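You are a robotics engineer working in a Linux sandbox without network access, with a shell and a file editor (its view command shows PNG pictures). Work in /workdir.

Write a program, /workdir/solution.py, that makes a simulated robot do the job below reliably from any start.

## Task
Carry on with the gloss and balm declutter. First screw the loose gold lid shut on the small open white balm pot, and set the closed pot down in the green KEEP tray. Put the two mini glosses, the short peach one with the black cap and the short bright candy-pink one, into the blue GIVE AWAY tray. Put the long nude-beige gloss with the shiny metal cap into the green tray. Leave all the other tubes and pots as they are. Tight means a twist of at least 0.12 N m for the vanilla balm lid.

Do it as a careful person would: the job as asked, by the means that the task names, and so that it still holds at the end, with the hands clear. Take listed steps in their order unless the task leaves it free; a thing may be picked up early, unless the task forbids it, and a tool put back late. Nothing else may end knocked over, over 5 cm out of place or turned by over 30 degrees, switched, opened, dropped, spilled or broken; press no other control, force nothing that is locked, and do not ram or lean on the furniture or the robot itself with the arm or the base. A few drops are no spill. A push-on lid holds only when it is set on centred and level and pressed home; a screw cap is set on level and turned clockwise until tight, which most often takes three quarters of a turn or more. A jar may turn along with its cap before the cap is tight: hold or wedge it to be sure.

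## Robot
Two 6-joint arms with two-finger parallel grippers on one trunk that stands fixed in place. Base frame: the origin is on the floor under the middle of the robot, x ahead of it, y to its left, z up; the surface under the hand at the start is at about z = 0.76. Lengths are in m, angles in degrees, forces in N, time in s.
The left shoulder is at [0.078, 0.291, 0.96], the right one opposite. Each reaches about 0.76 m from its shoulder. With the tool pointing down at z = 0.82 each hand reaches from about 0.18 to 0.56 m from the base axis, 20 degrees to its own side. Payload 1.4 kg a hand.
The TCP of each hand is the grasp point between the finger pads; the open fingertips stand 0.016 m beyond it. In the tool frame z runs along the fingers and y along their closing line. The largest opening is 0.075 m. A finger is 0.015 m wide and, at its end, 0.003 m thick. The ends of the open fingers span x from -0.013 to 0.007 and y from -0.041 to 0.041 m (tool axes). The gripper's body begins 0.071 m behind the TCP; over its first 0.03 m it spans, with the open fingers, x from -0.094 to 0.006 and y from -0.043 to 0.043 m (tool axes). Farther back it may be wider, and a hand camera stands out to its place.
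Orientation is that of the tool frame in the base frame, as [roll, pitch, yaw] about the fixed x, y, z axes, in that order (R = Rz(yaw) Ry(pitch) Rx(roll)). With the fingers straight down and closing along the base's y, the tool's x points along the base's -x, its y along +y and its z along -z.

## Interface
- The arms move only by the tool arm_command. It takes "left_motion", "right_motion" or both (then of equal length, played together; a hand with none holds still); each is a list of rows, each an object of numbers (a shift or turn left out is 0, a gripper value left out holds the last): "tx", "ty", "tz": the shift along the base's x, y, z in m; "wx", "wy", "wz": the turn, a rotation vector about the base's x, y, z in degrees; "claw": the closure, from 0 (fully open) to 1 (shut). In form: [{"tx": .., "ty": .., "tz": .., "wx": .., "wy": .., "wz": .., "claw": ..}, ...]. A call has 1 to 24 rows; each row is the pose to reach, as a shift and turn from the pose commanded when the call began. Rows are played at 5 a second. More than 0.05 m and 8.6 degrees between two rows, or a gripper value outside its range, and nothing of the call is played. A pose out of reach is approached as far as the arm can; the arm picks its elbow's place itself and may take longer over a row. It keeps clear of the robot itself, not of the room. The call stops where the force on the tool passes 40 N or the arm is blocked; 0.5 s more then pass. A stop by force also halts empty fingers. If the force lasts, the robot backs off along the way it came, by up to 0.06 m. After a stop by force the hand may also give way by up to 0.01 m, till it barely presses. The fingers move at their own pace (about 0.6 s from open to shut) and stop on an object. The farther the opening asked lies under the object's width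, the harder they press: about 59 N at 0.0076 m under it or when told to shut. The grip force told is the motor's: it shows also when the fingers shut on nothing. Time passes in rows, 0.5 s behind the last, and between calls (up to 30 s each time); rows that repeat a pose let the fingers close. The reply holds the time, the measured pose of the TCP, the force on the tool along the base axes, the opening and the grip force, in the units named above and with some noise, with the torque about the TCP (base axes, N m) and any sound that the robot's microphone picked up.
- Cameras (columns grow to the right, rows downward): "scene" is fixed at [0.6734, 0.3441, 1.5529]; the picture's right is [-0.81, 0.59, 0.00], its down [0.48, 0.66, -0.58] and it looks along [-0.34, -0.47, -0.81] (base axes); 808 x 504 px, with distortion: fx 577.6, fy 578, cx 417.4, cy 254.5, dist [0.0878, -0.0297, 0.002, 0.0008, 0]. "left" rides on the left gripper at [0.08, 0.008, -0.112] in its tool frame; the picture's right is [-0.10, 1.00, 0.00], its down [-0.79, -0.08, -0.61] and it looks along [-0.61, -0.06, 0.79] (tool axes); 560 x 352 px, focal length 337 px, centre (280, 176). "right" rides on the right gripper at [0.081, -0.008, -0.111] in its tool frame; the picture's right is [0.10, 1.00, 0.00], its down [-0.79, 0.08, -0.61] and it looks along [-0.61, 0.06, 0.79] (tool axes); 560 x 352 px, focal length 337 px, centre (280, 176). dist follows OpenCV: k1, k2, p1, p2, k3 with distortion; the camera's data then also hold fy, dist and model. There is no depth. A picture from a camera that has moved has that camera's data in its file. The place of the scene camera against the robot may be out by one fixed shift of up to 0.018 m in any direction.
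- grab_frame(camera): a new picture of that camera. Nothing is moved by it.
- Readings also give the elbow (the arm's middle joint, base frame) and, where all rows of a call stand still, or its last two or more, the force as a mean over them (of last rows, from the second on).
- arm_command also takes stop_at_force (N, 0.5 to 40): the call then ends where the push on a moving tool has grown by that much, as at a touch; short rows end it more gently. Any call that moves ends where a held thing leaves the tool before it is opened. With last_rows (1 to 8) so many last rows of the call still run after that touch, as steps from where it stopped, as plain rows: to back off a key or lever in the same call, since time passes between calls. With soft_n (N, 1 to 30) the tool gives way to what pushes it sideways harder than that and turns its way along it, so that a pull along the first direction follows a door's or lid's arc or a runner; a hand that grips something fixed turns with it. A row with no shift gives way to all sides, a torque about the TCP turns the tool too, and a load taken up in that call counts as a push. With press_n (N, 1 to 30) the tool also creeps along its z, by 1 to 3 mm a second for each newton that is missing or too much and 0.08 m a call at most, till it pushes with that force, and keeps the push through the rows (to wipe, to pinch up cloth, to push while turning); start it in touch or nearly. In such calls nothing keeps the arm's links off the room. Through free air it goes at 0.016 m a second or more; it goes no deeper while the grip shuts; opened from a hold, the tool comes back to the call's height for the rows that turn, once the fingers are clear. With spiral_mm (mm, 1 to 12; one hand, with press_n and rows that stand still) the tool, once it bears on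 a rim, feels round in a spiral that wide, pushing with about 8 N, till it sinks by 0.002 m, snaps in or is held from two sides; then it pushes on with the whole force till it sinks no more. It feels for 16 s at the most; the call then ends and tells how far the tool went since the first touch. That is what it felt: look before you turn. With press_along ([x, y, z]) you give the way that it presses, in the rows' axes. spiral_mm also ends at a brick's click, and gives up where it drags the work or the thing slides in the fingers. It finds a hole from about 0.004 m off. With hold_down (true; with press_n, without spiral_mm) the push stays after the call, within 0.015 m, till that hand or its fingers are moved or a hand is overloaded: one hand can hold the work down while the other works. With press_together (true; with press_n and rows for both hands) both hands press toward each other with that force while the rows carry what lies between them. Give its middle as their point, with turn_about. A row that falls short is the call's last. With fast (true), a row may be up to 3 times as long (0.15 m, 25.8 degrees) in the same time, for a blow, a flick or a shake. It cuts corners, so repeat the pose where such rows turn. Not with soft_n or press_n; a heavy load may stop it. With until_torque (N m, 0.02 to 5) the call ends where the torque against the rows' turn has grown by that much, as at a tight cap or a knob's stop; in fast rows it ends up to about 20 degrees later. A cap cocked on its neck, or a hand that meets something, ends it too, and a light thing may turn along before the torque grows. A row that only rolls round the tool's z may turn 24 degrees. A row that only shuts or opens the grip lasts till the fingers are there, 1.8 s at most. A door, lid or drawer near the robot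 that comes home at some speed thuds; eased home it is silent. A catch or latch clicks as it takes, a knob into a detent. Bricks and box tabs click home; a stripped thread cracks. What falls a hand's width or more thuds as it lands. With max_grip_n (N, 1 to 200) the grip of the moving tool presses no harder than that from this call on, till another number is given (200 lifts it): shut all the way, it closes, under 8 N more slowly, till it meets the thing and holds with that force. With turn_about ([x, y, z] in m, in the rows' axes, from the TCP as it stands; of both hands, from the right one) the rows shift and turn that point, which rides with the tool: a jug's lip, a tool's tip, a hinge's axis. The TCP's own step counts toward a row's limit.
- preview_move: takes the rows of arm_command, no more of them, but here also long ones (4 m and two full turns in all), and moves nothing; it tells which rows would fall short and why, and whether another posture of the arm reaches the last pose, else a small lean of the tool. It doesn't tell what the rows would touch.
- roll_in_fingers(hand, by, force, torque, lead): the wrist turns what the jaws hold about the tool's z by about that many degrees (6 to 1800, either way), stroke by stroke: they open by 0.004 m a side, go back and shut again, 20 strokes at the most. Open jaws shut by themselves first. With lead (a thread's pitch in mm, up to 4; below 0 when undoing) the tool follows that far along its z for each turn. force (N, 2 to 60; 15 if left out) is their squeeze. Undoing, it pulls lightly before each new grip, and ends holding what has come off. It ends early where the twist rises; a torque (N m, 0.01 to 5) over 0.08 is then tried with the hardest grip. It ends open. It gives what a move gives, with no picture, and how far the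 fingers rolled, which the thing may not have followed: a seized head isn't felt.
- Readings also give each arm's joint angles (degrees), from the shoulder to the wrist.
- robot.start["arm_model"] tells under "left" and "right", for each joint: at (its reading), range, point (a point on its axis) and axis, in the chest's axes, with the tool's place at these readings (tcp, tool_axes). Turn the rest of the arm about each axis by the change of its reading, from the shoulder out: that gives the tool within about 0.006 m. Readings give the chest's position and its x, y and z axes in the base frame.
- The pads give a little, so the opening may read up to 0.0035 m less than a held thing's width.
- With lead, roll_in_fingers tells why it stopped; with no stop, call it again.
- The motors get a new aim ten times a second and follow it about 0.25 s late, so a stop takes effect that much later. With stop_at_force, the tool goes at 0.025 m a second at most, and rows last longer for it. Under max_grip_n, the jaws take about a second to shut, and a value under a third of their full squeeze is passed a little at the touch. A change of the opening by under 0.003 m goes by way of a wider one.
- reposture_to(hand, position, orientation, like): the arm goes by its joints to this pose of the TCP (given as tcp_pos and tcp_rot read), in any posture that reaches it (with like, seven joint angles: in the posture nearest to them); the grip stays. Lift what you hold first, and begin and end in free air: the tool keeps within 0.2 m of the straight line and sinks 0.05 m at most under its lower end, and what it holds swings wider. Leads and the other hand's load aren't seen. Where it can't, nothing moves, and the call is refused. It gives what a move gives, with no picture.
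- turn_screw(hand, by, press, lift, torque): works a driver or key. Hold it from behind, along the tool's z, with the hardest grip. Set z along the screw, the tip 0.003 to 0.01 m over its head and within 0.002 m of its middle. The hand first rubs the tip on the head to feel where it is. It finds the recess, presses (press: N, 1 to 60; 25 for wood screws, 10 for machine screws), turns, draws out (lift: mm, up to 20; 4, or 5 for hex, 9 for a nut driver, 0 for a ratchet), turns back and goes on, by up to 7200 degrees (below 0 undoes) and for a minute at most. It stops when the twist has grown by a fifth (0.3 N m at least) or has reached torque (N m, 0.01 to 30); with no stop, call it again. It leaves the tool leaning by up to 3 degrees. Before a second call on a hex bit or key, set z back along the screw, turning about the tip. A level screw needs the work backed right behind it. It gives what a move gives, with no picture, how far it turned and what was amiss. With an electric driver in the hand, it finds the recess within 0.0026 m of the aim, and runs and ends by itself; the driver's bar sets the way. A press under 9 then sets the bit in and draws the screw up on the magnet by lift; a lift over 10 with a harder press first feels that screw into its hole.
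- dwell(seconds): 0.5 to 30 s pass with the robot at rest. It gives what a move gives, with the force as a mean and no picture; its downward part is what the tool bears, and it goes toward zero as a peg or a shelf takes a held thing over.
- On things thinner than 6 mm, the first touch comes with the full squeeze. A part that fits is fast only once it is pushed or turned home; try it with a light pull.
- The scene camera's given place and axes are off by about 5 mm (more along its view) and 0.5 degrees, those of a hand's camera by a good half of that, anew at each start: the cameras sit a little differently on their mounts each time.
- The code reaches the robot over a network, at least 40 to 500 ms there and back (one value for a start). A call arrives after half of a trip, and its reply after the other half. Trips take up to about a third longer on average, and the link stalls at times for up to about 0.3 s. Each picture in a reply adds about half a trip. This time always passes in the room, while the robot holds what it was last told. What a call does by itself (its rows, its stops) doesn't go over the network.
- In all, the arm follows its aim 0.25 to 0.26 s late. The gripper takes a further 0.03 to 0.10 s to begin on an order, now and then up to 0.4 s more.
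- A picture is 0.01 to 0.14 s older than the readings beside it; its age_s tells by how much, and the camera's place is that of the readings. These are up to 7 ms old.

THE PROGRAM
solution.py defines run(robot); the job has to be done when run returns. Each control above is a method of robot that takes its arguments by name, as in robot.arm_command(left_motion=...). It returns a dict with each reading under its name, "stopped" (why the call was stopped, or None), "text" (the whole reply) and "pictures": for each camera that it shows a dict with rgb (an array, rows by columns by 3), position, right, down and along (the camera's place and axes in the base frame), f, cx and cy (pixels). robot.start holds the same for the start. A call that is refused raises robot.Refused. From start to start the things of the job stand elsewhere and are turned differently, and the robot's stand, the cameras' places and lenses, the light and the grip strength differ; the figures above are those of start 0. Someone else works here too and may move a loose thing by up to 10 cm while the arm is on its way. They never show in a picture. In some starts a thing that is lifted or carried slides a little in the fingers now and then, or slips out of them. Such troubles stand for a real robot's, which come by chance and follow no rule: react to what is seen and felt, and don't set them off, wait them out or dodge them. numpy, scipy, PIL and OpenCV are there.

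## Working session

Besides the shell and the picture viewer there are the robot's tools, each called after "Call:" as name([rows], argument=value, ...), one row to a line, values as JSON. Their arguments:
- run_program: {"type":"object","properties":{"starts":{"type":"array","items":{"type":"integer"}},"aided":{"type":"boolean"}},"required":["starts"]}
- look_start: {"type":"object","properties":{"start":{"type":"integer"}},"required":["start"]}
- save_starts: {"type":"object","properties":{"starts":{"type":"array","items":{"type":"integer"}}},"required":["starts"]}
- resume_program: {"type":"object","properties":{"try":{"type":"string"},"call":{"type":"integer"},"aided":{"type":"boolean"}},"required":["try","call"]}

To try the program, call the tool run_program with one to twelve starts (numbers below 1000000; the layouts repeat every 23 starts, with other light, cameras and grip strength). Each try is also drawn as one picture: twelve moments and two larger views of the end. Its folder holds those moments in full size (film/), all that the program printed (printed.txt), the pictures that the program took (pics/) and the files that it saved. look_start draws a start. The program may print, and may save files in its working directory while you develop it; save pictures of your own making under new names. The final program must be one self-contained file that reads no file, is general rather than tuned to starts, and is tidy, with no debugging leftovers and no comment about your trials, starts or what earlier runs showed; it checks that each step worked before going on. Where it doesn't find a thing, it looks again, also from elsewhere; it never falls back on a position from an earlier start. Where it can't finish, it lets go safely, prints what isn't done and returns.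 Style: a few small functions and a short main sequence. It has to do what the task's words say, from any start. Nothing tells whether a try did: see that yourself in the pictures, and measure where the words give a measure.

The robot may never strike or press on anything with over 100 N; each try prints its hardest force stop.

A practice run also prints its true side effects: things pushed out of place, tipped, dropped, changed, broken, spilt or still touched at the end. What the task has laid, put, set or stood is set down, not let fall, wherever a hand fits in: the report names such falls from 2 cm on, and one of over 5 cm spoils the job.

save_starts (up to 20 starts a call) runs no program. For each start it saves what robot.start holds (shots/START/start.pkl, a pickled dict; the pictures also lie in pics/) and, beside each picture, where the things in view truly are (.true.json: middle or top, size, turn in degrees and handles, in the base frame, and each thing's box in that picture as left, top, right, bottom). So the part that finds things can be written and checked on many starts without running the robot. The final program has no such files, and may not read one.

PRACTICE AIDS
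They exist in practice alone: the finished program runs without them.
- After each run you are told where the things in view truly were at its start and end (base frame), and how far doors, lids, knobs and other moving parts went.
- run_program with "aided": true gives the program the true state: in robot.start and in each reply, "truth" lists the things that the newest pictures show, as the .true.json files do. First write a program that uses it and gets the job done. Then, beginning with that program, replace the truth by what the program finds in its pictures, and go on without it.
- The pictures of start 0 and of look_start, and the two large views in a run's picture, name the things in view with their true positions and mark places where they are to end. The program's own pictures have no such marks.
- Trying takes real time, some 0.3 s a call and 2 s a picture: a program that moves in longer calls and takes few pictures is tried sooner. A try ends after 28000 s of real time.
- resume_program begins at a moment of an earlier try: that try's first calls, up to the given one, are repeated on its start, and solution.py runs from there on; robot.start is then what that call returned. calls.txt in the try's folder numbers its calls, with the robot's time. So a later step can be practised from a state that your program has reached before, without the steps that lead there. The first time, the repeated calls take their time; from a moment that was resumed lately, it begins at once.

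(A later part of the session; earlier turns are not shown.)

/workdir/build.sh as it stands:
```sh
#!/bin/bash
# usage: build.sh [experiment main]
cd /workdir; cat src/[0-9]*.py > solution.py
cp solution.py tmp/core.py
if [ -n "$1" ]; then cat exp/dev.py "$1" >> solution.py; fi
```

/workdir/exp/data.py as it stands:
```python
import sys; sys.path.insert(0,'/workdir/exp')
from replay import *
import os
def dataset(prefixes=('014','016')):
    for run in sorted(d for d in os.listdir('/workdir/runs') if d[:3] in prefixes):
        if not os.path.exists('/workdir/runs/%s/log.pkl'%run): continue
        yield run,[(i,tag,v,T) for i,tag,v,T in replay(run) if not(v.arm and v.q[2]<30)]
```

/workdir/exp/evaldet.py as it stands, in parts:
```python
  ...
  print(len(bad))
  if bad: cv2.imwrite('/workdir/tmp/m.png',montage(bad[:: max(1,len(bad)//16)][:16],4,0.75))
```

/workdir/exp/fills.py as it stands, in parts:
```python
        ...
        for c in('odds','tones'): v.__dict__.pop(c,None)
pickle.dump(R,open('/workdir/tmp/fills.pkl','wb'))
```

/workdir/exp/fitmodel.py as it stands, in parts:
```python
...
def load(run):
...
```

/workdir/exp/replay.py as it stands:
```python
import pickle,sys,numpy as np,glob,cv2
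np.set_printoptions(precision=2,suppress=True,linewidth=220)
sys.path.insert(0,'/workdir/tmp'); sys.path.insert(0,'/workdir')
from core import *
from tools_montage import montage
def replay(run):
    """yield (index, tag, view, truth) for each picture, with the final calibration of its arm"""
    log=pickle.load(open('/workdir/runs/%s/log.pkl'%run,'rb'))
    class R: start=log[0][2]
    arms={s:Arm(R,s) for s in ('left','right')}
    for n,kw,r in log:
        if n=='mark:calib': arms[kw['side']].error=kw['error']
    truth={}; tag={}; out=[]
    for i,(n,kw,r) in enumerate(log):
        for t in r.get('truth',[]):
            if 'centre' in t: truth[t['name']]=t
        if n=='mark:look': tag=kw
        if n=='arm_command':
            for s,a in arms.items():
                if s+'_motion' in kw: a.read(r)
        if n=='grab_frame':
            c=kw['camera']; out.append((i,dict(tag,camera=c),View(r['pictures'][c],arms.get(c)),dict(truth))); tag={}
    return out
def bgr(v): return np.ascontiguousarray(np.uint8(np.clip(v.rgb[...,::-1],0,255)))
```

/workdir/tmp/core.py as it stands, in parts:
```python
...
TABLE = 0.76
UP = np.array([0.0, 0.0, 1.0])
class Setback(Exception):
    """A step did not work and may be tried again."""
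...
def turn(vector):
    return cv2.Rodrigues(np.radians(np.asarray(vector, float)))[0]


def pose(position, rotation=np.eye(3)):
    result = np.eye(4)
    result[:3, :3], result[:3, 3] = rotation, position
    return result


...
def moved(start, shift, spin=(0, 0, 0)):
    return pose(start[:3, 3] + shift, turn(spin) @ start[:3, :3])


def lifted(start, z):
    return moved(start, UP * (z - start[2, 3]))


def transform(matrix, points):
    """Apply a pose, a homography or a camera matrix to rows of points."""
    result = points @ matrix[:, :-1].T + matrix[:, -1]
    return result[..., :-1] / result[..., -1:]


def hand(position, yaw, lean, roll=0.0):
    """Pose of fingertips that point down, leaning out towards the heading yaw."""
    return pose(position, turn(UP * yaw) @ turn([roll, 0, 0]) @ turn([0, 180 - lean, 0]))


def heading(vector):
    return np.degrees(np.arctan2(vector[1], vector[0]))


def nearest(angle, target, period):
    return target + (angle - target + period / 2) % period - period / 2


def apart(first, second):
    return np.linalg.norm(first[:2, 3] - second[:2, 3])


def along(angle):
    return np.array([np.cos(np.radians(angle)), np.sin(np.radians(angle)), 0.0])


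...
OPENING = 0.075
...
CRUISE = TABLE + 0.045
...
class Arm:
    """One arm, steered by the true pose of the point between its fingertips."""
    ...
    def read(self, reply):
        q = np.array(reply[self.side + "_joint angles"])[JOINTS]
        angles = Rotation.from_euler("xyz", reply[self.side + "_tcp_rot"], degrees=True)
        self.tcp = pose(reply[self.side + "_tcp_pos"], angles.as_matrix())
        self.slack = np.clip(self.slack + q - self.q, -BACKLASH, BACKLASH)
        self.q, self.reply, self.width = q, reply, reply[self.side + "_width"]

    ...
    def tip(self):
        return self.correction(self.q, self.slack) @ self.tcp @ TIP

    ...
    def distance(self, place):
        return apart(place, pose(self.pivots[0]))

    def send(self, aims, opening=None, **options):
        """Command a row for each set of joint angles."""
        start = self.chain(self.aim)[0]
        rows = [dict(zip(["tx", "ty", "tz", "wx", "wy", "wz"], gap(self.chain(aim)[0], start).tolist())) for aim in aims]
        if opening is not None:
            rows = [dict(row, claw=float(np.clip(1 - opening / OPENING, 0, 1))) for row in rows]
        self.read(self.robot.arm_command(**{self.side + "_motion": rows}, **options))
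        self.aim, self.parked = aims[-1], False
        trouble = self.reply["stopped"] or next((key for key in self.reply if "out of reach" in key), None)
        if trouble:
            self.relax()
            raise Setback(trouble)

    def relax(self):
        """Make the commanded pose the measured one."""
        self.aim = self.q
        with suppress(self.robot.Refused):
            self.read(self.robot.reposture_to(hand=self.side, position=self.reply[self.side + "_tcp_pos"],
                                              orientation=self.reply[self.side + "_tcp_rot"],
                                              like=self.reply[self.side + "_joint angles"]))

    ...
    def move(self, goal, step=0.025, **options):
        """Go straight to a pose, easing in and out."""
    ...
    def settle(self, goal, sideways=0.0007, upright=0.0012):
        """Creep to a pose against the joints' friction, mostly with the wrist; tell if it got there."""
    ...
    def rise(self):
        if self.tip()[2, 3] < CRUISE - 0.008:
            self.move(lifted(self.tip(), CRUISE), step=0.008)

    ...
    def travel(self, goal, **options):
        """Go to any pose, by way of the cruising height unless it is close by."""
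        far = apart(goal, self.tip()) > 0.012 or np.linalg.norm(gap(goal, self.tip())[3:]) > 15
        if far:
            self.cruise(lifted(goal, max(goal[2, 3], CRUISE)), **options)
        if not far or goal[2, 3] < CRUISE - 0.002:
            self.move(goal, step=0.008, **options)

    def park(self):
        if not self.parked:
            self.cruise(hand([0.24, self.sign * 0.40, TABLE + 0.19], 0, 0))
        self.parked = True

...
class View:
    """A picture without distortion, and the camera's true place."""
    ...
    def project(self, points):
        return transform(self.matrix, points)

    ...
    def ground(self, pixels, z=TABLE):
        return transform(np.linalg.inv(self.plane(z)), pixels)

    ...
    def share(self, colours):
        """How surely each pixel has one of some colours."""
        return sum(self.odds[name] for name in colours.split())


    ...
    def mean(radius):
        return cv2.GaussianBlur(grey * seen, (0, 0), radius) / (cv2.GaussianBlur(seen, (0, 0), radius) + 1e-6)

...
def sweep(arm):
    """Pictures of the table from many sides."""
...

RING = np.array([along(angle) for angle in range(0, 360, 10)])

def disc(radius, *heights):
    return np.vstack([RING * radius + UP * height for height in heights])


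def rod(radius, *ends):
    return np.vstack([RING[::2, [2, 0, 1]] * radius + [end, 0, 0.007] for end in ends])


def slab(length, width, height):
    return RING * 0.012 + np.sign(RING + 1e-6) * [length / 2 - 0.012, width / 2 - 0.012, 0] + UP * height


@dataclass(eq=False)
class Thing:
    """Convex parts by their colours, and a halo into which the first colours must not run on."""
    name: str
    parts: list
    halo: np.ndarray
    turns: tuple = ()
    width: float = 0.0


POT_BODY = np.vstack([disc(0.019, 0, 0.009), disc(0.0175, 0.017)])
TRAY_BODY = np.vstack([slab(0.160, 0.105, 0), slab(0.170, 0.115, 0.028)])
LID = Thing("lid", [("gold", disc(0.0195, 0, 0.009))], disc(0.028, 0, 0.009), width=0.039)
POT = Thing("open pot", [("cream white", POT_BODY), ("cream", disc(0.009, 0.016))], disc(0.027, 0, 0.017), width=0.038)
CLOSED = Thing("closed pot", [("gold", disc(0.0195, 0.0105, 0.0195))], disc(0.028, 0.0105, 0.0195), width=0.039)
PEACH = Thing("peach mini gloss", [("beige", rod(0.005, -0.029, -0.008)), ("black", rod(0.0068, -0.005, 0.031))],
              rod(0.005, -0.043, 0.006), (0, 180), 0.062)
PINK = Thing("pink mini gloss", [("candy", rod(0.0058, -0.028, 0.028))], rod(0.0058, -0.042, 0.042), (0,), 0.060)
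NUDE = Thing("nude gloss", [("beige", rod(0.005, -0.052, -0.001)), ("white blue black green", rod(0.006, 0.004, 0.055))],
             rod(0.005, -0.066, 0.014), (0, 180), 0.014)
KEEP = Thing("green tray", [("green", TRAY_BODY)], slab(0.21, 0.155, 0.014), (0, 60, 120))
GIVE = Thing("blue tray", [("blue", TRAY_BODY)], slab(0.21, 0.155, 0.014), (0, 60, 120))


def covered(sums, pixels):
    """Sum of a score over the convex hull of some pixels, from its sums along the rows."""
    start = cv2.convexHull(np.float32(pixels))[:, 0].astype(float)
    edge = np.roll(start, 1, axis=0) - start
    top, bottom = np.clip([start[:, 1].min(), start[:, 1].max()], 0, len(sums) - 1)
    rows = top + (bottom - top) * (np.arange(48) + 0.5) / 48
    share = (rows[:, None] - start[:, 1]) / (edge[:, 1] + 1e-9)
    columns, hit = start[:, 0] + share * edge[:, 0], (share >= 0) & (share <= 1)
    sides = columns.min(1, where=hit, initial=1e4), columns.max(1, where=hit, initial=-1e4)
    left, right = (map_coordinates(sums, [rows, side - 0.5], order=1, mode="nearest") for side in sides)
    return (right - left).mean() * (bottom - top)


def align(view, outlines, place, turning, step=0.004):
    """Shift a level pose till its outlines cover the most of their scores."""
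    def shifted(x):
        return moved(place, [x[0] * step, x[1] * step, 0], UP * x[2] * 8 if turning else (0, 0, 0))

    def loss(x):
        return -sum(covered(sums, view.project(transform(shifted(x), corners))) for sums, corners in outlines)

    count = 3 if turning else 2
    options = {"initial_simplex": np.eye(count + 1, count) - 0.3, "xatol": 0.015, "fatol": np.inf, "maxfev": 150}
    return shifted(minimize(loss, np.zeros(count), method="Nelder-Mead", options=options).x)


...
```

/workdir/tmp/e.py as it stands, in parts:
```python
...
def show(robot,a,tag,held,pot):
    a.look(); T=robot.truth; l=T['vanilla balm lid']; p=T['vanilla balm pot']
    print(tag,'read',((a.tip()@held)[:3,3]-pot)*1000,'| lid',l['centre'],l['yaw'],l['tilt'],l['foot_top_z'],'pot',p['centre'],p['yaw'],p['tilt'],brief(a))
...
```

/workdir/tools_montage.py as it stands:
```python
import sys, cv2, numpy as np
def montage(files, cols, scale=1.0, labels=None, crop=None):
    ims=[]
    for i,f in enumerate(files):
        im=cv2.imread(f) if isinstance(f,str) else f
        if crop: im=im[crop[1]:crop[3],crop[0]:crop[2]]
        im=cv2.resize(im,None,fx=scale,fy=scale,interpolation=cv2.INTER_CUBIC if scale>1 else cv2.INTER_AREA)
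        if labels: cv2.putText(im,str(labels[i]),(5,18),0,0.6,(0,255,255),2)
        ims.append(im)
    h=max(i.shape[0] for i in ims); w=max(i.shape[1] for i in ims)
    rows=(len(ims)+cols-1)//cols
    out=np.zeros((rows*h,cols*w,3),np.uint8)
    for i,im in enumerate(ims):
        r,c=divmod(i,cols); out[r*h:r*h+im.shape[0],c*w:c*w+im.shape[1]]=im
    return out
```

```bash
cd /workdir/exp; python - <<'E'
import pickle,numpy as np
np.set_printoptions(precision=2,suppress=True,linewidth=200)
R=pickle.load(open('../tmp/fills.pkl','rb'))
for k,r in R.items():
    ok=np.array(r['ok']); bad=np.array(r['bad']); n=ok.shape[1]-7
    ok=ok[(ok[:,1]>0.5)]; 
    print(k,len(ok),len(bad))
    for nm,sel in (('near',ok[:,n]<0.33),('far',(ok[:,n]>0.33)&(ok[:,n]<0.6)),('scene',ok[:,n]>0.6)):
        if sel.any(): print('  ',nm,sel.sum(),'p2',np.percentile(ok[sel,:n],2,axis=0),'p10',np.percentile(ok[sel,:n],10,axis=0),'p50',np.percentile(ok[sel,:n],50,axis=0),'p98 spill %.2f'%np.percentile(ok[sel,n-1],98))
    b=bad[(bad[:,1]>0.5)&(bad[:,n-1]<0.3)&(bad[:,0:n-1:2].min(1)>0.35)]
    print('   bad',len(b)); 
    for x in b[np.argsort(-b[:,0])][:7]: print('     ',*x.round(2))
E
```

```text
lid 193 83
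   near 122 p2 [0.69 0.57 0.  ] p10 [0.74 0.74 0.  ] p50 [0.81 1.   0.01] p98 spill 0.13
   far 51 p2 [0.69 0.51 0.02] p10 [0.74 0.84 0.02] p50 [0.85 1.   0.04] p98 spill 0.09
   scene 20 p2 [0.22 1.   0.01] p10 [0.54 1.   0.01] p50 [0.84 1.   0.04] p98 spill 0.06
   bad 17
      0.82 0.53 0.17 0.33 5.28 -336.18 0.0 16.0 8.0 71.0
      0.8 0.66 0.25 0.26 137.8 -338.49 0.0 16.0 16.0 71.0
      0.71 1.0 0.28 0.53 63.03 393.91 0.0 16.0 8.0 14.0
      0.6 0.74 0.12 0.33 13.29 -2.5 0.0 16.0 11.0 26.0
      0.51 0.56 0.11 0.51 404.2 94.91 0.0 16.0 6.0 46.0
      0.5 1.0 0.02 1.29 431.46 66.43 0.0 14.0 7.0 4.0
      0.49 1.0 0.02 1.3 432.76 66.07 0.0 14.0 7.0 24.0
pot 168 1199
   near 105 p2 [0.57 0.56 0.18 0.56 0.  ] p10 [0.69 0.7  0.59 0.98 0.  ] p50 [0.89 1.   0.91 1.   0.01] p98 spill 0.04
   far 45 p2 [0.67 0.52 0.04 0.39 0.01] p10 [0.78 0.81 0.5  0.99 0.01] p50 [0.89 1.   0.92 1.   0.02] p98 spill 0.05
   scene 18 p2 [0.37 1.   0.2  1.   0.  ] p10 [0.56 1.   0.44 1.   0.  ] p50 [0.88 1.   0.91 1.   0.01] p98 spill 0.03
   bad 3
      0.81 0.99 0.75 1.0 0.07 0.18 6.84 -17.59 0.0 14.0 7.0 30.0
      0.69 1.0 0.88 1.0 0.0 0.81 -95.59 28.86 0.0 16.0 8.0 4.0
      0.63 1.0 0.86 1.0 0.0 0.81 138.19 -161.59 0.0 16.0 41.0 4.0
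peach 124 903
   near 68 p2 [0.53 0.67 0.   0.   0.04] p10 [0.74 1.   0.52 0.48 0.05] p50 [0.87 1.   0.62 1.   0.1 ] p98 spill 0.17
   far 38 p2 [0.61 0.54 0.   0.   0.06] p10 [0.7  0.65 0.3  0.12 0.09] p50 [0.85 1.   0.52 1.   0.12] p98 spill 0.34
   scene 18 p2 [0.53 1.   0.31 1.   0.  ] p10 [0.65 1.   0.38 1.   0.  ] p50 [0.83 1.   0.48 1.   0.11] p98 spill 0.16
   bad 6
      0.87 1.0 0.45 0.09 0.16 0.26 3.52 1.34 12.18 14.0 7.0 20.0
      0.86 1.0 0.82 0.94 0.15 0.19 4.5 -27.19 0.84 14.0 7.0 30.0
      0.86 0.94 0.48 0.04 0.13 0.31 6.57 8.39 19.5 14.0 2.0 16.0
      0.79 0.58 0.5 0.24 0.1 0.48 13.48 6.48 6.78 16.0 1.0 50.0
      0.75 1.0 0.41 0.89 0.16 0.4 11.42 6.77 3.75 14.0 17.0 64.0
      0.39 0.87 0.53 0.33 0.19 0.62 -536.25 -353.12 -57.56 16.0 25.0 38.0
pink 126 76
   near 71 p2 [0.58 0.69 0.  ] p10 [0.64 0.84 0.  ] p50 [0.79 1.   0.02] p98 spill 0.06
   far 35 p2 [0.69 0.54 0.  ] p10 [0.74 0.63 0.01] p50 [0.8  1.   0.02] p98 spill 0.15
   scene 20 p2 [0.54 1.   0.  ] p10 [0.71 1.   0.  ] p50 [0.89 1.   0.01] p98 spill 0.04
   bad 19
      0.92 0.66 0.1 0.34 12.2 -0.16 -0.23 16.0 11.0 54.0
      0.87 0.55 0.08 0.4 13.39 2.27 6.07 16.0 41.0 60.0
      0.79 1.0 0.02 0.41 15.08 1.82 4.11 16.0 41.0 52.0
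      0.79 0.88 0.04 0.32 12.59 -1.4 1.67 14.0 2.0 16.0
      0.78 1.0 0.01 0.38 17.2 2.61 2.98 16.0 1.0 52.0
      0.76 1.0 0.02 0.43 13.9 3.54 4.51 16.0 11.0 52.0
      0.76 1.0 0.1 0.21 9.78 -31.08 -0.9 14.0 7.0 30.0
nude 125 728
   near 65 p2 [0.73 0.69 0.02 0.01 0.02] p10 [0.77 0.98 0.57 0.33 0.04] p50 [0.84 1.   0.72 0.95 0.09] p98 spill 0.17
   far 34 p2 [0.64 0.55 0.   0.   0.04] p10 [0.71 0.62 0.21 0.05 0.05] p50 [0.84 1.   0.69 1.   0.11] p98 spill 0.26
   scene 26 p2 [0.57 0.8  0.38 0.44 0.07] p10 [0.64 1.   0.43 0.81 0.08] p50 [0.81 1.   0.69 1.   0.14] p98 spill 0.24
   bad 106
      0.83 1.0 0.61 0.53 0.21 0.38 12.02 0.12 0.35 16.0 11.0 36.0
      0.81 1.0 0.53 0.89 0.24 0.36 14.49 -0.56 -0.96 16.0 8.0 22.0
      0.78 1.0 0.48 0.92 0.23 0.39 14.56 -2.91 -1.11 14.0 7.0 22.0
      0.78 0.61 0.47 1.0 0.01 0.42 -343.26 102.43 -43.11 16.0 8.0 8.0
      0.77 0.67 0.42 0.02 0.18 0.48 16.94 -1.05 -1.46 16.0 25.0 14.0
      0.75 1.0 0.58 0.57 0.26 0.39 15.08 -1.8 -1.96 16.0 11.0 22.0
      0.74 0.67 0.4 0.01 0.07 0.32 -47.63 5.41 -10.13 16.0 1.0 39.0
keep 176 191
   near 51 p2 [ 0.74  0.5  -0.02] p10 [ 0.76  0.5  -0.  ] p50 [0.95 0.59 0.01] p98 spill 0.05
   far 71 p2 [ 0.7   0.53 -0.01] p10 [0.89 0.56 0.01] p50 [0.95 0.82 0.01] p98 spill 0.05
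   scene 54 p2 [0.26 1.   0.  ] p10 [0.36 1.   0.  ] p50 [0.68 1.   0.03] p98 spill 0.08
   bad 44
      0.94 0.6 0.0 0.2 -20.8 1.58 -0.25 14.0 17.0 78.0
      0.92 0.68 -0.0 0.2 -19.67 0.95 0.08 16.0 1.0 72.0
      0.91 0.6 0.05 0.45 4.58 14.29 -0.24 14.0 7.0 8.0
      0.91 0.6 0.05 0.45 4.49 14.25 -0.51 14.0 7.0 8.0
      0.91 0.79 0.02 0.37 -27.34 -24.01 -89.25 16.0 16.0 48.0
      0.87 0.57 -0.04 0.4 -34.1 0.17 0.18 16.0 41.0 48.0
      0.86 0.68 0.14 0.4 25.56 25.11 -85.63 16.0 25.0 8.0
give 162 218
   near 61 p2 [ 0.54  0.53 -0.  ] p10 [0.72 0.58 0.  ] p50 [0.96 0.78 0.01] p98 spill 0.04
   far 43 p2 [ 0.72  0.53 -0.1 ] p10 [0.95 0.61 0.  ] p50 [0.98 0.93 0.02] p98 spill 0.05
   scene 58 p2 [0.12 1.   0.  ] p10 [0.14 1.   0.  ] p50 [0.83 1.   0.02] p98 spill 0.12
   bad 30
      0.98 0.56 -0.43 0.49 -15.26 0.59 1.17 16.0 11.0 48.0
      0.98 0.56 -4.01 0.57 -21.51 27.72 86.68 16.0 1.0 48.0
      0.92 0.64 0.28 0.51 -14.41 -26.27 89.41 16.0 11.0 48.0
      0.91 0.55 0.21 0.29 -41.54 30.07 -77.06 14.0 17.0 18.0
      0.9 0.56 0.2 0.29 -41.21 29.66 -77.28 14.0 17.0 18.0
      0.87 0.61 0.02 0.36 -20.55 12.43 1.96 16.0 11.0 10.0
      0.87 0.65 0.02 0.27 -20.67 -22.1 -80.89 16.0 25.0 18.0
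```

```bash
cd /workdir; python - <<'E'
p='src/40_things.py'; s=open(p).read()
a=s.index('@dataclass'); b=s.index('def covered(')
s=s[:a]+'''@dataclass(eq=False)
class Thing:
    name: str
    parts: list  # colours and corners of each convex part
    halo: np.ndarray  # a wider outline, into which the first part's colours do not run on
    turns: tuple = ()  # headings to try against that of a patch; none for what is round
    width: float = 0.0  # between the jaws
    yaw: float = 0.0  # of the hand against the thing's length
    slot: tuple = (0, 0)  # its place in a tray


POT_BODY = np.vstack([disc(0.019, 0, 0.009), disc(0.0175, 0.017)])
TRAY_BODY = np.vstack([slab(0.160, 0.105, 0), slab(0.170, 0.115, 0.028)])
LID = Thing("lid", [("gold", disc(0.0195, 0, 0.009))], disc(0.028, 0, 0.009), width=0.039)
POT = Thing("open pot", [("cream white", POT_BODY), ("cream", disc(0.009, 0.016))], disc(0.027, 0, 0.017), width=0.038)
CLOSED = Thing("closed pot", [("gold", disc(0.0195, 0.0105, 0.0195))], disc(0.028, 0, 0.0195),
               width=0.039, slot=(0.036, 0.017))
PEACH = Thing("peach mini gloss", [("beige", rod(0.005, -0.029, -0.008)), ("black", rod(0.0068, -0.005, 0.031))],
              rod(0.006, -0.043, 0.033), (0, 180), 0.062, 90, (0.012, 0.018))
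PINK = Thing("pink mini gloss", [("candy", rod(0.0058, -0.028, 0.028))],
             rod(0.006, -0.042, 0.042), (0,), 0.060, 90, (0.012, 0.018))
NUDE = Thing("nude gloss", [("beige", rod(0.005, -0.052, -0.001)), ("white blue black green", rod(0.006, 0.004, 0.055))],
             rod(0.006, -0.066, 0.055), (0, 180), 0.014, 0, (0, 0.020))
KEEP = Thing("green tray", [("green", TRAY_BODY)], slab(0.21, 0.155, 0.014), (0, 60, 120))
GIVE = Thing("blue tray", [("blue", TRAY_BODY)], slab(0.21, 0.155, 0.014), (0, 60, 120))


'''+s[b:]
a=s.index('def align(')
s=s[:a]+'''def area(view, place, corners, image=None):
    """Pixels that an outline takes up, or the sum of an image over them."""
    pixels = np.float32(view.project(transform(place, corners)))
    return 1e-6 + (cv2.contourArea(cv2.convexHull(pixels)) if image is None else covered(np.cumsum(image, axis=1), pixels))


def clutter(view, place, corners, colour="wood"):
    """The share of an outline that is not seen to be bare."""
    return 1 - area(view, place, corners, view.share(colour)) / area(view, place, corners)


def align(view, outlines, place, turning, step):
    """Shift a level pose till its outlines cover the most of their scores."""
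    def shifted(x):
        return moved(place, [x[0] * step, x[1] * step, 0], UP * x[2] * 8 if turning else (0, 0, 0))

    def loss(x):
        return -sum(covered(sums, view.project(transform(shifted(x), corners))) for sums, corners in outlines)

    count = 3 if turning else 2
    options = {"initial_simplex": np.eye(count + 1, count) - 0.3, "xatol": 0.015, "fatol": np.inf, "maxfev": 150}
    result = minimize(loss, np.zeros(count), method="Nelder-Mead", options=options)
    return -result.fun, shifted(result.x)


def resembles(view, thing, place):
    """Whether enough of a thing is in view there, has its colours and ends where it should."""
    for (colours, corners), least in zip(thing.parts, (0.56, 0.33)):
        seen = area(view, place, corners, view.clear)
        if area(view, place, corners, view.share(colours)) < least * seen:
            return False
        if seen < (0.8 if len(thing.turns) == 2 else 0.4) * area(view, place, corners):
            return False
    colours, corners = thing.parts[0]
    spilt, around = (area(view, place, thing.halo, image) - area(view, place, corners, image)
                     for image in (view.share(colours), view.clear))
    return spilt < 0.25 * around + 1


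def guesses(view, thing, floor):
    """Poses suggested by the patches of a thing's first colours that are about its size."""
    colours, corners = thing.parts[0]
    middle, size = (corners.min(0) + corners.max(0)) / 2, np.ptp(corners[:, 0])
    patches = cv2.morphologyEx(np.uint8(view.share(colours) > 0.5), cv2.MORPH_OPEN, np.ones((3, 3)))
    _, labels, stats, _ = cv2.connectedComponentsWithStats(cv2.morphologyEx(patches, cv2.MORPH_CLOSE, np.ones((7, 7))))
    for label in 1 + np.argsort(-stats[1:, cv2.CC_STAT_AREA])[:25]:
        points = view.ground(np.argwhere(labels == label)[:, ::-1], floor + middle[2])
        centre, (spreads, axes) = points.mean(0), np.linalg.eigh(np.cov(points.T))
        if 0.12 < centre[0] < 0.8 and abs(centre[1]) < 0.52 and 0.35 < np.sqrt(12 * spreads[1]) / size < 1.8:
            for angle in np.add(thing.turns, heading(axes[:, 1])) if thing.turns else [0]:
                yield pose([*centre, floor], turn(UP * angle)) @ pose([-middle[0], 0, 0])


def detect(views, thing, expected=None):
    """The pose of a thing where it shows best in some pictures, or None."""
    best_score, best = 0, None
    for view in views:
        outlines = [(np.cumsum(view.share(colours) + view.share(colours + " white cream").clip(max=view.clear) - view.clear, axis=1),
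                     corners) for colours, corners in thing.parts]
        for guess in guesses(view, thing, TABLE) if expected is None else [expected, *guesses(view, thing, expected[2, 3])]:
            score, place = align(view, outlines, guess, thing.turns, np.ptp(thing.halo[:, 1]) / 12 + 0.002)
            if score > best_score and resembles(view, thing, place):
                best_score, best = score, place
    if best is not None and expected is not None and 180 not in thing.turns and best[:3, 0] @ expected[:3, 0] < 0:
        best = best @ HALF_TURN
    return best


'''
s=s.replace('RING = np.array','HALF_TURN = pose([0, 0, 0], turn(UP * 180))\nRING = np.array')
open(p,'w').write(s)
E
cat > src/50_handling.py <<'E'
# ---------------------------------------------------------------- handling things

LEANS = range(0, 41, 4)
TRAY_FLOOR = pose(UP * 0.004)
FINGER_ROOM = disc(0.012, 0)


class Desk:
    """The two arms, and where each thing was last seen."""

    def __init__(self, robot):
        self.robot, self.places, self.views = robot, {}, []
        self.arms = [Arm(robot, "left"), Arm(robot, "right")]

    def take(self, arm):
        """Clear the table for one arm."""
        for other in self.arms:
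            if other is not arm:
                other.park()
        return arm

    def survey(self):
        self.views = []
        for arm in self.arms:
            views = sweep(self.take(arm))
            if not arm.error.any():
                calibrate(arm, views)
            self.views += views

    def find(self, thing):
        """Roughly where a thing is."""
        if thing not in self.places:
            if not self.views:
                self.survey()
            place = detect(self.views, thing)
            if place is None:
                self.take(None)
                place = detect([View(self.robot.grab_frame(camera="scene")["pictures"]["scene"])], thing)
            self.note(thing, place)
        return self.places[thing]

    def note(self, thing, place):
        if place is None:
            self.places.pop(thing, None)
            self.views = []
            raise Setback(f"the {thing.name} is not to be seen")
        inside = thing.width and any(lies_in(self.places[tray], place) for tray in (KEEP, GIVE) if tray in self.places)
        self.places[thing] = lifted(place, TABLE + (TRAY_FLOOR[2, 3] if inside else 0))

    def watch(self, arm, thing, aim, tolerance):
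        """Follow a thing with the hand till it lies where the hand was aimed."""
        for _ in range(5):
            place = self.find(thing)
            self.take(arm).travel(aim(place), opening=OPENING if arm.load is None else None)
            view = arm.look()
            self.note(thing, detect([view], thing, place))
            if apart(place, self.places[thing]) < tolerance:
                return view
        raise Setback(f"the {thing.name} does not keep its place")

    def inspect(self, arm, thing):
        """Look at a thing and its surroundings from above."""
        def aim(place):
            return min((hand(place[:3, 3], arm.bearing(place), lean) @ pose([0.04, 0, -0.13]) for lean in range(-8, 33, 8)),
                       key=arm.effort)

        return self.watch(arm, thing, aim, 0.035)

    def nearest_arm(self, *things):
        return min(self.arms, key=lambda arm: max(arm.distance(self.find(thing)) for thing in things))


def lies_in(tray, place):
    return (np.abs((np.linalg.inv(tray) @ place)[:2, 3]) < [0.078, 0.05]).all()


def grip_pose(thing, place, yaw, lean, roll):
    """Pose of the fingertips round a thing, just clear of what it lies on."""
    if thing.turns:
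        yaw = nearest(heading(place[:3, 0]) + thing.yaw, yaw, 180)
    height = 0.0025 + 0.003 * np.sin(np.radians(lean)) + 0.015 * np.sin(np.radians(abs(roll)))
    return hand(place[:3, 3] + UP * height - along(yaw) * (0.002 if thing.yaw else 0), yaw, lean, roll)


def best_grip(arm, thing, place, leans, view=None):
    """Effort, and yaw, lean and roll, of the easiest grip; with a picture, one with room for the fingers."""
    bearing, options = arm.bearing(place), []
    yaws = bearing + np.arange(-90, 91, 15)
    if thing.turns:
        yaws = {nearest(heading(place[:3, 0]) + thing.yaw, bearing + side, 180) for side in (-40, 40)}
    for yaw, lean, roll in product(yaws, leans, range(-12, 13, 4) if thing is NUDE else [0]):
        effort = arm.effort(grip_pose(thing, place, yaw, lean, roll))
        if view:
            effort += sum(40 * clutter(view, moved(place, along(yaw + side) * (thing.width / 2 + 0.012)), FINGER_ROOM)
                          for side in (-90, 90))
        options.append((effort, (yaw, lean, roll)))
    return min(options)


def end_leans(thing, lean):
    """A tube that is held by its ends may roll on the way; all else must stay level."""
    return LEANS if thing.yaw else [lean]


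def plan(arm, thing, start, end, view=None):
    """Effort and grip with which an arm can carry a thing from one place to another."""
    options = []
    for lean in LEANS:
        effort, grip = best_grip(arm, thing, start, [lean], view)
        if np.isfinite(effort):
            effort += best_grip(arm, thing, end, end_leans(thing, lean))[0]
        options.append((effort, grip))
    return min(options)


def close_jaws(arm, thing, goal):
    """Come down the last bit round a thing and grip it."""
    above = goal @ pose([0, 0, -0.009])
    arm.move(above, step=0.004, opening=thing.width + 0.018)
    arm.settle(above, 0.0012, 0.002)
    arm.move(goal, step=0.003)
    if not arm.settle(goal, 0.001):
        raise Setback(f"the fingers do not get round the {thing.name}")
    arm.grip(0)
    if not -0.006 < arm.width - thing.width < 0.004:
        raise Setback(f"the fingers missed the {thing.name}")


def pick(desk, arm, thing, grip):
    def aim(height):
        return lambda place: moved(grip_pose(thing, place, *grip), UP * height)

    desk.watch(arm, thing, aim(0.04), 0.012)
    desk.watch(arm, thing, aim(0.024), 0.005)
    close_jaws(arm, thing, aim(0)(desk.places[thing]))
    arm.load = transform(np.linalg.inv(arm.tip()) @ desk.places[thing], thing.halo)
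    arm.origin = arm.tip()
    arm.rise()


def set_down(arm, goal):
    """Lower what is held till it stands, let go and come away."""
    above = moved(goal, UP * 0.009)
    arm.travel(above)
    arm.settle(above, 0.002, 0.002)
    arm.move(goal, step=0.003)
    arm.load = None
    arm.grip(arm.width + 0.012)
    arm.rise()


def free_spot(desk, arm, thing):
    """A bare place on the table that is handy for both arms."""
    def cost(spot):
        bare = min(clutter(view, spot, disc(max(0.05, thing.halo.max() + 0.015), 0)) for view in views)
        return max(other.distance(spot) for other in desk.arms) + 2 * max(bare, 0.04)

    views = sweep(desk.take(arm))
    return min((pose([x, y, TABLE], desk.find(thing)[:3, :3])
                for x in np.arange(0.32, 0.56, 0.015) for y in np.arange(-0.12, 0.121, 0.015)), key=cost)


def bring_near(desk, thing):
    """Move a thing to where both arms have room to work on it."""
    arm = desk.nearest_arm(thing)
    spot = free_spot(desk, arm, thing)
    view = desk.inspect(arm, thing)
    effort, grip = plan(arm, thing, desk.places[thing], spot, view)
    if not np.isfinite(effort):
        raise Setback(f"the {thing.name} is out of reach")
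    pick(desk, arm, thing, grip)
    set_down(arm, grip_pose(thing, spot, *best_grip(arm, thing, spot, end_leans(thing, grip[1]))[1]))
    desk.note(thing, spot)


def slot_in(view, tray, place, thing):
    """The emptier of a thing's two places in a tray, in the tray's axes."""
    slot = TRAY_FLOOR @ pose([*thing.slot, 0])
    outline = slab(np.ptp(thing.halo[:, 0]), max(0.04, np.ptp(thing.halo[:, 1])), 0)
    return min(slot, HALF_TURN @ slot, key=lambda slot: clutter(view, place @ slot, outline, tray.parts[0][0]))


def stow(desk, thing, tray):
    """Bring a thing one carry nearer to its tray; tell whether it already lies in there."""
    arm = desk.nearest_arm(tray)
    view = desk.inspect(arm, tray)
    seen = detect([view], thing, desk.places.get(thing))
    if seen is not None and lies_in(desk.places[tray], seen):
        return True
    slot = slot_in(view, tray, desk.places[tray], thing)
    arm = min(desk.arms, key=lambda arm: plan(arm, thing, desk.find(thing), desk.places[tray] @ slot)[0])
    view = desk.inspect(arm, thing)
    effort, grip = plan(arm, thing, desk.places[thing], desk.places[tray] @ slot, view)
    if not np.isfinite(effort):
        bring_near(desk, thing)
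        return False

    def aim(place):
        return grip_pose(thing, place @ slot, *best_grip(arm, thing, place @ slot, end_leans(thing, grip[1]))[1])

    pick(desk, arm, thing, grip)
    desk.watch(arm, tray, lambda place: lifted(aim(place), CRUISE), 0.015)
    set_down(arm, aim(desk.places[tray]))
    desk.note(thing, desk.places[tray] @ slot)
    return False


E
cat > exp/dev.py <<'E'
import pickle, time
np.set_printoptions(precision=2, suppress=True, linewidth=200)
class Logged:
    def __init__(s, robot):
        s.r=robot; s.start=robot.start; s.Refused=robot.Refused; s.log=[('start',{},robot.start)]; s.truth={}; s.n=0
        s.keep(robot.start)
    def keep(s,rep):
        for x in rep.get('truth',[]):
            if 'centre' in x: s.truth[x['name']]=x
    def __getattr__(s,name):
        def f(**kw):
            rep=getattr(s.r,name)(**kw); s.n+=1; s.log.append((name,kw,rep)); s.keep(rep); return rep
        return f
    def mark(s,tag,**kw): s.log.append(('mark:'+tag,kw,{}))
    def save(s): pickle.dump(s.log,open('log.pkl','wb'))
def logged(main):
    def run(robot):
        global ROBOT
        ROBOT=r=Logged(robot)
        try: main(r)
        finally: r.save()
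    return run
MM=np.array([1000,1000,1000,1,1,1])
_calibrate=calibrate
def calibrate(arm,views):
    _calibrate(arm,views); ROBOT.mark('calib',side=arm.side,error=arm.error)
_note=Desk.note
def note(self,thing,place):
    ROBOT.mark('note',thing=thing.name,place=place); _note(self,thing,place)
Desk.note=note
_look=Arm.look
def look(self):
    ROBOT.mark('look',load=self.load); return _look(self)
Arm.look=look
E
cat > exp/e1.py <<'E'
@logged
def run(robot):
    desk=Desk(robot)
    for thing,tray in ((PEACH,GIVE),(PINK,GIVE),(NUDE,KEEP)):
        for k in range(3):
            try:
                if stow(desk,thing,tray): print(thing.name,'done',k,robot.n); break
            except Setback as e:
                print(thing.name,'setback',e,robot.n)
                if any(a.load is not None for a in desk.arms): return
                for a in desk.arms:
                    if not a.parked: a.grip(a.width+0.01); a.rise()
    desk.take(None)
E
./build.sh exp/e1.py; cd exp; python - <<'E'
from data import *
import core,time
for run,D in dataset(('016',)):
    V=[v for i,tag,v,T in D if v.arm and not tag.get('what')]
    out=[]
    t0=time.time()
    for th,n in ((LID,'vanilla balm lid'),(POT,'vanilla balm pot'),(PEACH,'peach mini lip gloss'),(PINK,'pink mini lip gloss'),(NUDE,'nude lip gloss'),(KEEP,'keep tray'),(GIVE,'give away tray')):
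        p=detect(V,th); out.append('-' if p is None else '%d'%(1000*np.linalg.norm(p[:2,3]-D[-1][3][n]['centre'][:2])))
    print(run,len(V),out,'%.0fs'%(time.time()-t0))
E
```

```text
016_start1 18 ['6', '7', '12', '12', '12', '3', '8'] 8s
016_start11 18 ['15', '14', '28', '26', '15', '7', '8'] 10s
016_start16 18 ['3', '4', '21', '15', '19', '3', '2'] 6s
016_start25 18 ['15', '14', '17', '10', '21', '16', '5'] 6s
016_start4 18 ['10', '20', '32', '28', '16', '9', '19'] 7s
016_start41 18 ['23', '24', '15', '15', '15', '101', '26'] 6s
016_start6 18 ['10', '11', '24', '21', '21', '5', '10'] 5s
016_start8 18 ['10', '11', '11', '8', '16', '8', '12'] 6s
```

Call:
run_program(starts=[0,2,4], aided=true)

```text
start 0: the program ran to its end; ended at 405 s after 193 calls; force stops 0; side effects: none; picture: runs/017_start0/film.png
truly, at the start (base frame, m): vanilla balm pot middle [0.528, -0.017, 0.768], turned -124.0 degrees; keep tray top [0.367, -0.107, 0.764], turned -92.0 degrees; peach mini lip gloss middle [0.59, 0.113, 0.767], turned -39.0 degrees; give away tray middle [0.447, 0.139, 0.774], turned -150.0 degrees; pink mini lip gloss middle [0.601, 0.103, 0.766], turned -39.0 degrees; nude lip gloss middle [0.529, -0.215, 0.767], turned -174.0 degrees; keep tray middle [0.367, -0.107, 0.774], turned -92.0 degrees; vanilla balm lid middle [0.52, -0.09, 0.764], turned -90.0 degrees; nude lip gloss wand middle [0.531, -0.234, 0.767], turned -174.0 degrees; clear lip gloss middle [0.604, -0.202, 0.767], turned 176.0 degrees; clear lip gloss wand middle [0.603, -0.221, 0.767], turned 176.0 degrees; peach mini lip gloss wand middle [0.6, 0.125, 0.767], turned -39.0 degrees; coral lip gloss wand middle [0.619, -0.214, 0.767], turned -4.0 degrees;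 slim cherry lipstick middle [0.62, -0.096, 0.766], turned -22.0 degrees; pink mini lip gloss wand middle [0.609, 0.113, 0.766], turned -39.0 degrees; coral lip gloss middle [0.617, -0.232, 0.767], turned -4.0 degrees
truly, at the end (base frame, m): vanilla balm pot middle [0.528, -0.017, 0.768], turned -124.0 degrees; keep tray top [0.367, -0.107, 0.764], turned -92.0 degrees; peach mini lip gloss middle [0.43, 0.112, 0.771], turned -61.0 degrees; give away tray middle [0.447, 0.139, 0.774], turned -150.0 degrees; pink mini lip gloss middle [0.435, 0.158, 0.77], turned -58.0 degrees; nude lip gloss middle [0.529, -0.215, 0.767], turned -174.0 degrees; keep tray middle [0.367, -0.107, 0.774], turned -92.0 degrees; glass of water middle [0.5, -0.6, 0.806], turned -90.0 degrees; nude lip gloss wand middle [0.531, -0.234, 0.767], turned -174.0 degrees; pink mini lip gloss wand middle [0.446, 0.165, 0.77], turned -58.0 degrees; makeup brush middle [0.56, -0.49, 0.776], turned -10.0 degrees; peach mini lip gloss wand middle [0.444, 0.12, 0.771], turned -61.0 degrees; clear lip gloss wand middle [0.603, -0.221, 0.767], turned 176.0 degrees; coral lip gloss middle [0.617, -0.232, 0.767], turned -4.0 degrees
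peach mini gloss done 1 67
pink mini gloss done 1 91
nude gloss setback the nude gloss is not to be seen 99
nude gloss setback the nude gloss is not to be seen 145
nude gloss setback the nude gloss is not to be seen 191

start 2: the program ran to its end; ended at 130 s after 57 calls; force stops 0; side effects: gloss peach is still touched; gloss peach/cap is still touched; picture: runs/017_start2/film.png
truly, at the start (base frame, m): vanilla balm pot middle [0.521, -0.005, 0.768], turned 75.0 degrees; keep tray top [0.422, -0.151, 0.764], turned 133.0 degrees; peach mini lip gloss middle [0.64, 0.113, 0.767], turned -39.0 degrees; give away tray middle [0.364, 0.206, 0.774], turned 159.0 degrees; pink mini lip gloss middle [0.651, 0.103, 0.766], turned -39.0 degrees; nude lip gloss middle [0.579, -0.215, 0.767], turned -174.0 degrees; keep tray middle [0.422, -0.151, 0.774], turned 133.0 degrees; vanilla balm lid middle [0.57, -0.09, 0.764], turned -90.0 degrees; nude lip gloss wand middle [0.581, -0.234, 0.767], turned -174.0 degrees; clear lip gloss middle [0.654, -0.202, 0.767], turned 176.0 degrees; peach mini lip gloss wand middle [0.65, 0.125, 0.767], turned -39.0 degrees; clear lip gloss wand middle [0.653, -0.221, 0.767], turned 176.0 degrees; slim cherry lipstick middle [0.67, -0.096, 0.766], turned -22.0 degrees; pink mini lip gloss wand middle [0.659, 0.113, 0.766], turned -39.0 degrees; coral lip gloss wand middle [0.669, -0.214, 0.767], turned -4.0 degrees; dusty rose lip gloss middle [0.669, 0.103, 0.767], turned -40.0 degrees
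truly, at the end (base frame, m): vanilla balm pot middle [0.6, -0.034, 0.768], turned 88.0 degrees; keep tray top [0.422, -0.151, 0.764], turned 133.0 degrees; peach mini lip gloss middle [0.333, 0.2, 0.807], turned -112.0 degrees; give away tray middle [0.364, 0.206, 0.774], turned 159.0 degrees; pink mini lip gloss middle [0.654, 0.106, 0.766], turned -39.0 degrees; nude lip gloss middle [0.579, -0.215, 0.767], turned -174.0 degrees; keep tray middle [0.422, -0.151, 0.774], turned 133.0 degrees; peach mini lip gloss wand middle [0.348, 0.194, 0.806], turned -112.0 degrees; pink mini lip gloss wand middle [0.662, 0.115, 0.766], turned -39.0 degrees; dusty rose lip gloss middle [0.669, 0.103, 0.767], turned -40.0 degrees; plum lip gloss middle [0.677, 0.088, 0.767], turned -40.0 degrees; dusty rose lip gloss wand middle [0.68, 0.116, 0.767], turned -40.0 degrees; swatch tile middle [0.63, 0.405, 0.763], turned -87.0 degrees; vanilla balm lid middle [0.57, -0.09, 0.764], turned -90.0 degrees; slim lilac lip gloss middle [0.691, 0.086, 0.765], turned -41.0 degrees; plum lip gloss wand middle [0.688, 0.101, 0.767], turned -40.0 degrees
peach mini gloss setback the blue tray is not to be seen 57

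start 4: the program ran to its end; ended at 262 s after 120 calls; force stops 0; side effects: none; picture: runs/017_start4/film.png
truly, at the start (base frame, m): vanilla balm pot middle [0.462, 0.095, 0.768], turned 161.0 degrees; keep tray top [0.293, -0.134, 0.764], turned -153.0 degrees; peach mini lip gloss middle [0.59, 0.213, 0.767], turned -39.0 degrees; give away tray middle [0.33, 0.171, 0.774], turned -4.0 degrees; pink mini lip gloss middle [0.601, 0.203, 0.766], turned -39.0 degrees; nude lip gloss middle [0.529, -0.115, 0.767], turned -174.0 degrees; keep tray middle [0.293, -0.134, 0.774], turned -153.0 degrees; nude lip gloss wand middle [0.531, -0.134, 0.767], turned -174.0 degrees; vanilla balm lid middle [0.52, 0.01, 0.764], turned -90.0 degrees; clear lip gloss wand middle [0.603, -0.121, 0.767], turned 176.0 degrees; clear lip gloss middle [0.604, -0.102, 0.767], turned 176.0 degrees; coral lip gloss middle [0.617, -0.132, 0.767], turned -4.0 degrees; coral lip gloss wand middle [0.619, -0.114, 0.767], turned -4.0 degrees; slim cherry lipstick middle [0.62, 0.004, 0.766], turned -22.0 degrees; orchid shimmer lip gloss middle [0.675, -0.121, 0.771], turned -14.0 degrees; peach mini lip gloss wand middle [0.6, 0.225, 0.767], turned -39.0 degrees
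truly, at the end (base frame, m): vanilla balm pot middle [0.462, 0.095, 0.768], turned 161.0 degrees; keep tray top [0.293, -0.134, 0.764], turned -153.0 degrees; peach mini lip gloss middle [0.301, 0.159, 0.771], turned -95.0 degrees; give away tray middle [0.33, 0.171, 0.774], turned -4.0 degrees; pink mini lip gloss middle [0.333, 0.179, 0.77], turned -98.0 degrees; nude lip gloss middle [0.284, -0.167, 0.771], turned -63.0 degrees; keep tray middle [0.293, -0.134, 0.774], turned -153.0 degrees; glass of water middle [0.5, -0.5, 0.806], turned -90.0 degrees; nude lip gloss wand middle [0.3, -0.158, 0.771], turned -63.0 degrees; pink mini lip gloss wand middle [0.345, 0.177, 0.77], turned -98.0 degrees; peach mini lip gloss wand middle [0.317, 0.158, 0.771], turned -95.0 degrees; makeup brush middle [0.56, -0.39, 0.776], turned -10.0 degrees; swatch tile middle [0.58, 0.505, 0.763], turned -87.0 degrees
peach mini gloss done 1 64
pink mini gloss done 1 93
nude gloss done 1 119
```

```bash
cd /workdir; cat > exp/replay.py <<'E'
import pickle,sys,numpy as np,glob,cv2
np.set_printoptions(precision=2,suppress=True,linewidth=220)
sys.path.insert(0,'/workdir/tmp'); sys.path.insert(0,'/workdir')
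from core import *
import core
from tools_montage import montage
THINGS={t.name:t for t in vars(core).values() if isinstance(t,Thing)}
def load(run): return pickle.load(open(glob.glob('/workdir/runs/%s/log.pkl'%run)[0],'rb'))
def replay(run):
    """yield (index, tag, view, truth) for each picture, with the final calibration of its arm"""
    log=load(run)
    class R: start=log[0][2]
    arms={s:Arm(R,s) for s in ('left','right')}
    for n,kw,r in log:
        if n=='mark:calib': arms[kw['side']].error=kw['error']
    truth={}; tag={}; out=[]; calls=0; known={}
    for i,(n,kw,r) in enumerate(log):
        for t in r.get('truth',[]):
            if 'centre' in t: truth[t['name']]=t
        if n=='mark:look': tag=kw
        if n=='mark:note':
            if out: out[-1][1].setdefault('notes',[]).append((kw['thing'],kw['place'],known.get(kw['thing'])))
            known[kw['thing']]=kw['place']
        if not n.startswith(('mark','start')): calls+=1
        if n in('arm_command','reposture_to'):
            for s,a in arms.items():
                if s+'_motion' in kw or kw.get('hand')==s: a.read(r)
        if n=='grab_frame':
            c=kw['camera']
            if c in arms: arms[c].load=tag.get('load')
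            out.append((i,dict(tag,camera=c,call=calls),View(r['pictures'][c],arms.get(c)),dict(truth))); tag={}
    return out
def bgr(v): return np.ascontiguousarray(np.uint8(np.clip(v.rgb[...,::-1],0,255)))
def draw(im,v,th,p,col):
    if p is not None and (transform(np.linalg.inv(v.camera)@p,th.halo)[:,2]>0.02).all():
        for _,c in th.parts: cv2.polylines(im,[cv2.convexHull(np.int32(16*v.project(transform(p,c))))],True,col,1,cv2.LINE_AA,4)
def pic(run,tag,v):
    im=bgr(v); names=[]
    for name,p,before in tag.get('notes',[]):
        draw(im,v,THINGS[name],before,(0,160,255)); draw(im,v,THINGS[name],p,(0,255,0)); names.append(name.split()[0]+('' if p is not None else '!'))
    cv2.putText(im,'%s #%d %s'%(run,tag['call'],' '.join(names)),(5,340),0,0.6,(0,255,255),2); return cv2.resize(im,(560,352))
E
cat > exp/show.py <<'E'
# show.py run:from-to ...   (call numbers; "!" = failed looks only)
from replay import *
ims=[]
for a in sys.argv[1:]:
    run,_,sel=a.partition(':')
    for i,tag,v,T in replay(run):
        if sel=='!': ok=any(p is None for _,p,_ in tag.get('notes',[]))
        elif sel: lo,hi=map(int,sel.split('-')); ok=lo<=tag['call']<=hi
        else: ok='notes' in tag
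        if ok: ims.append(pic(run,tag,v))
ims=ims[:16]; n=len(ims)
cv2.imwrite('/workdir/tmp/m.png',montage(ims,2 if n<=4 else 3 if n<=9 else 4,1.0 if n<=9 else 0.8)); print(n)
E
cd exp; python show.py 017_start0:40-99 017_start2:45-60
```

```text
16
```

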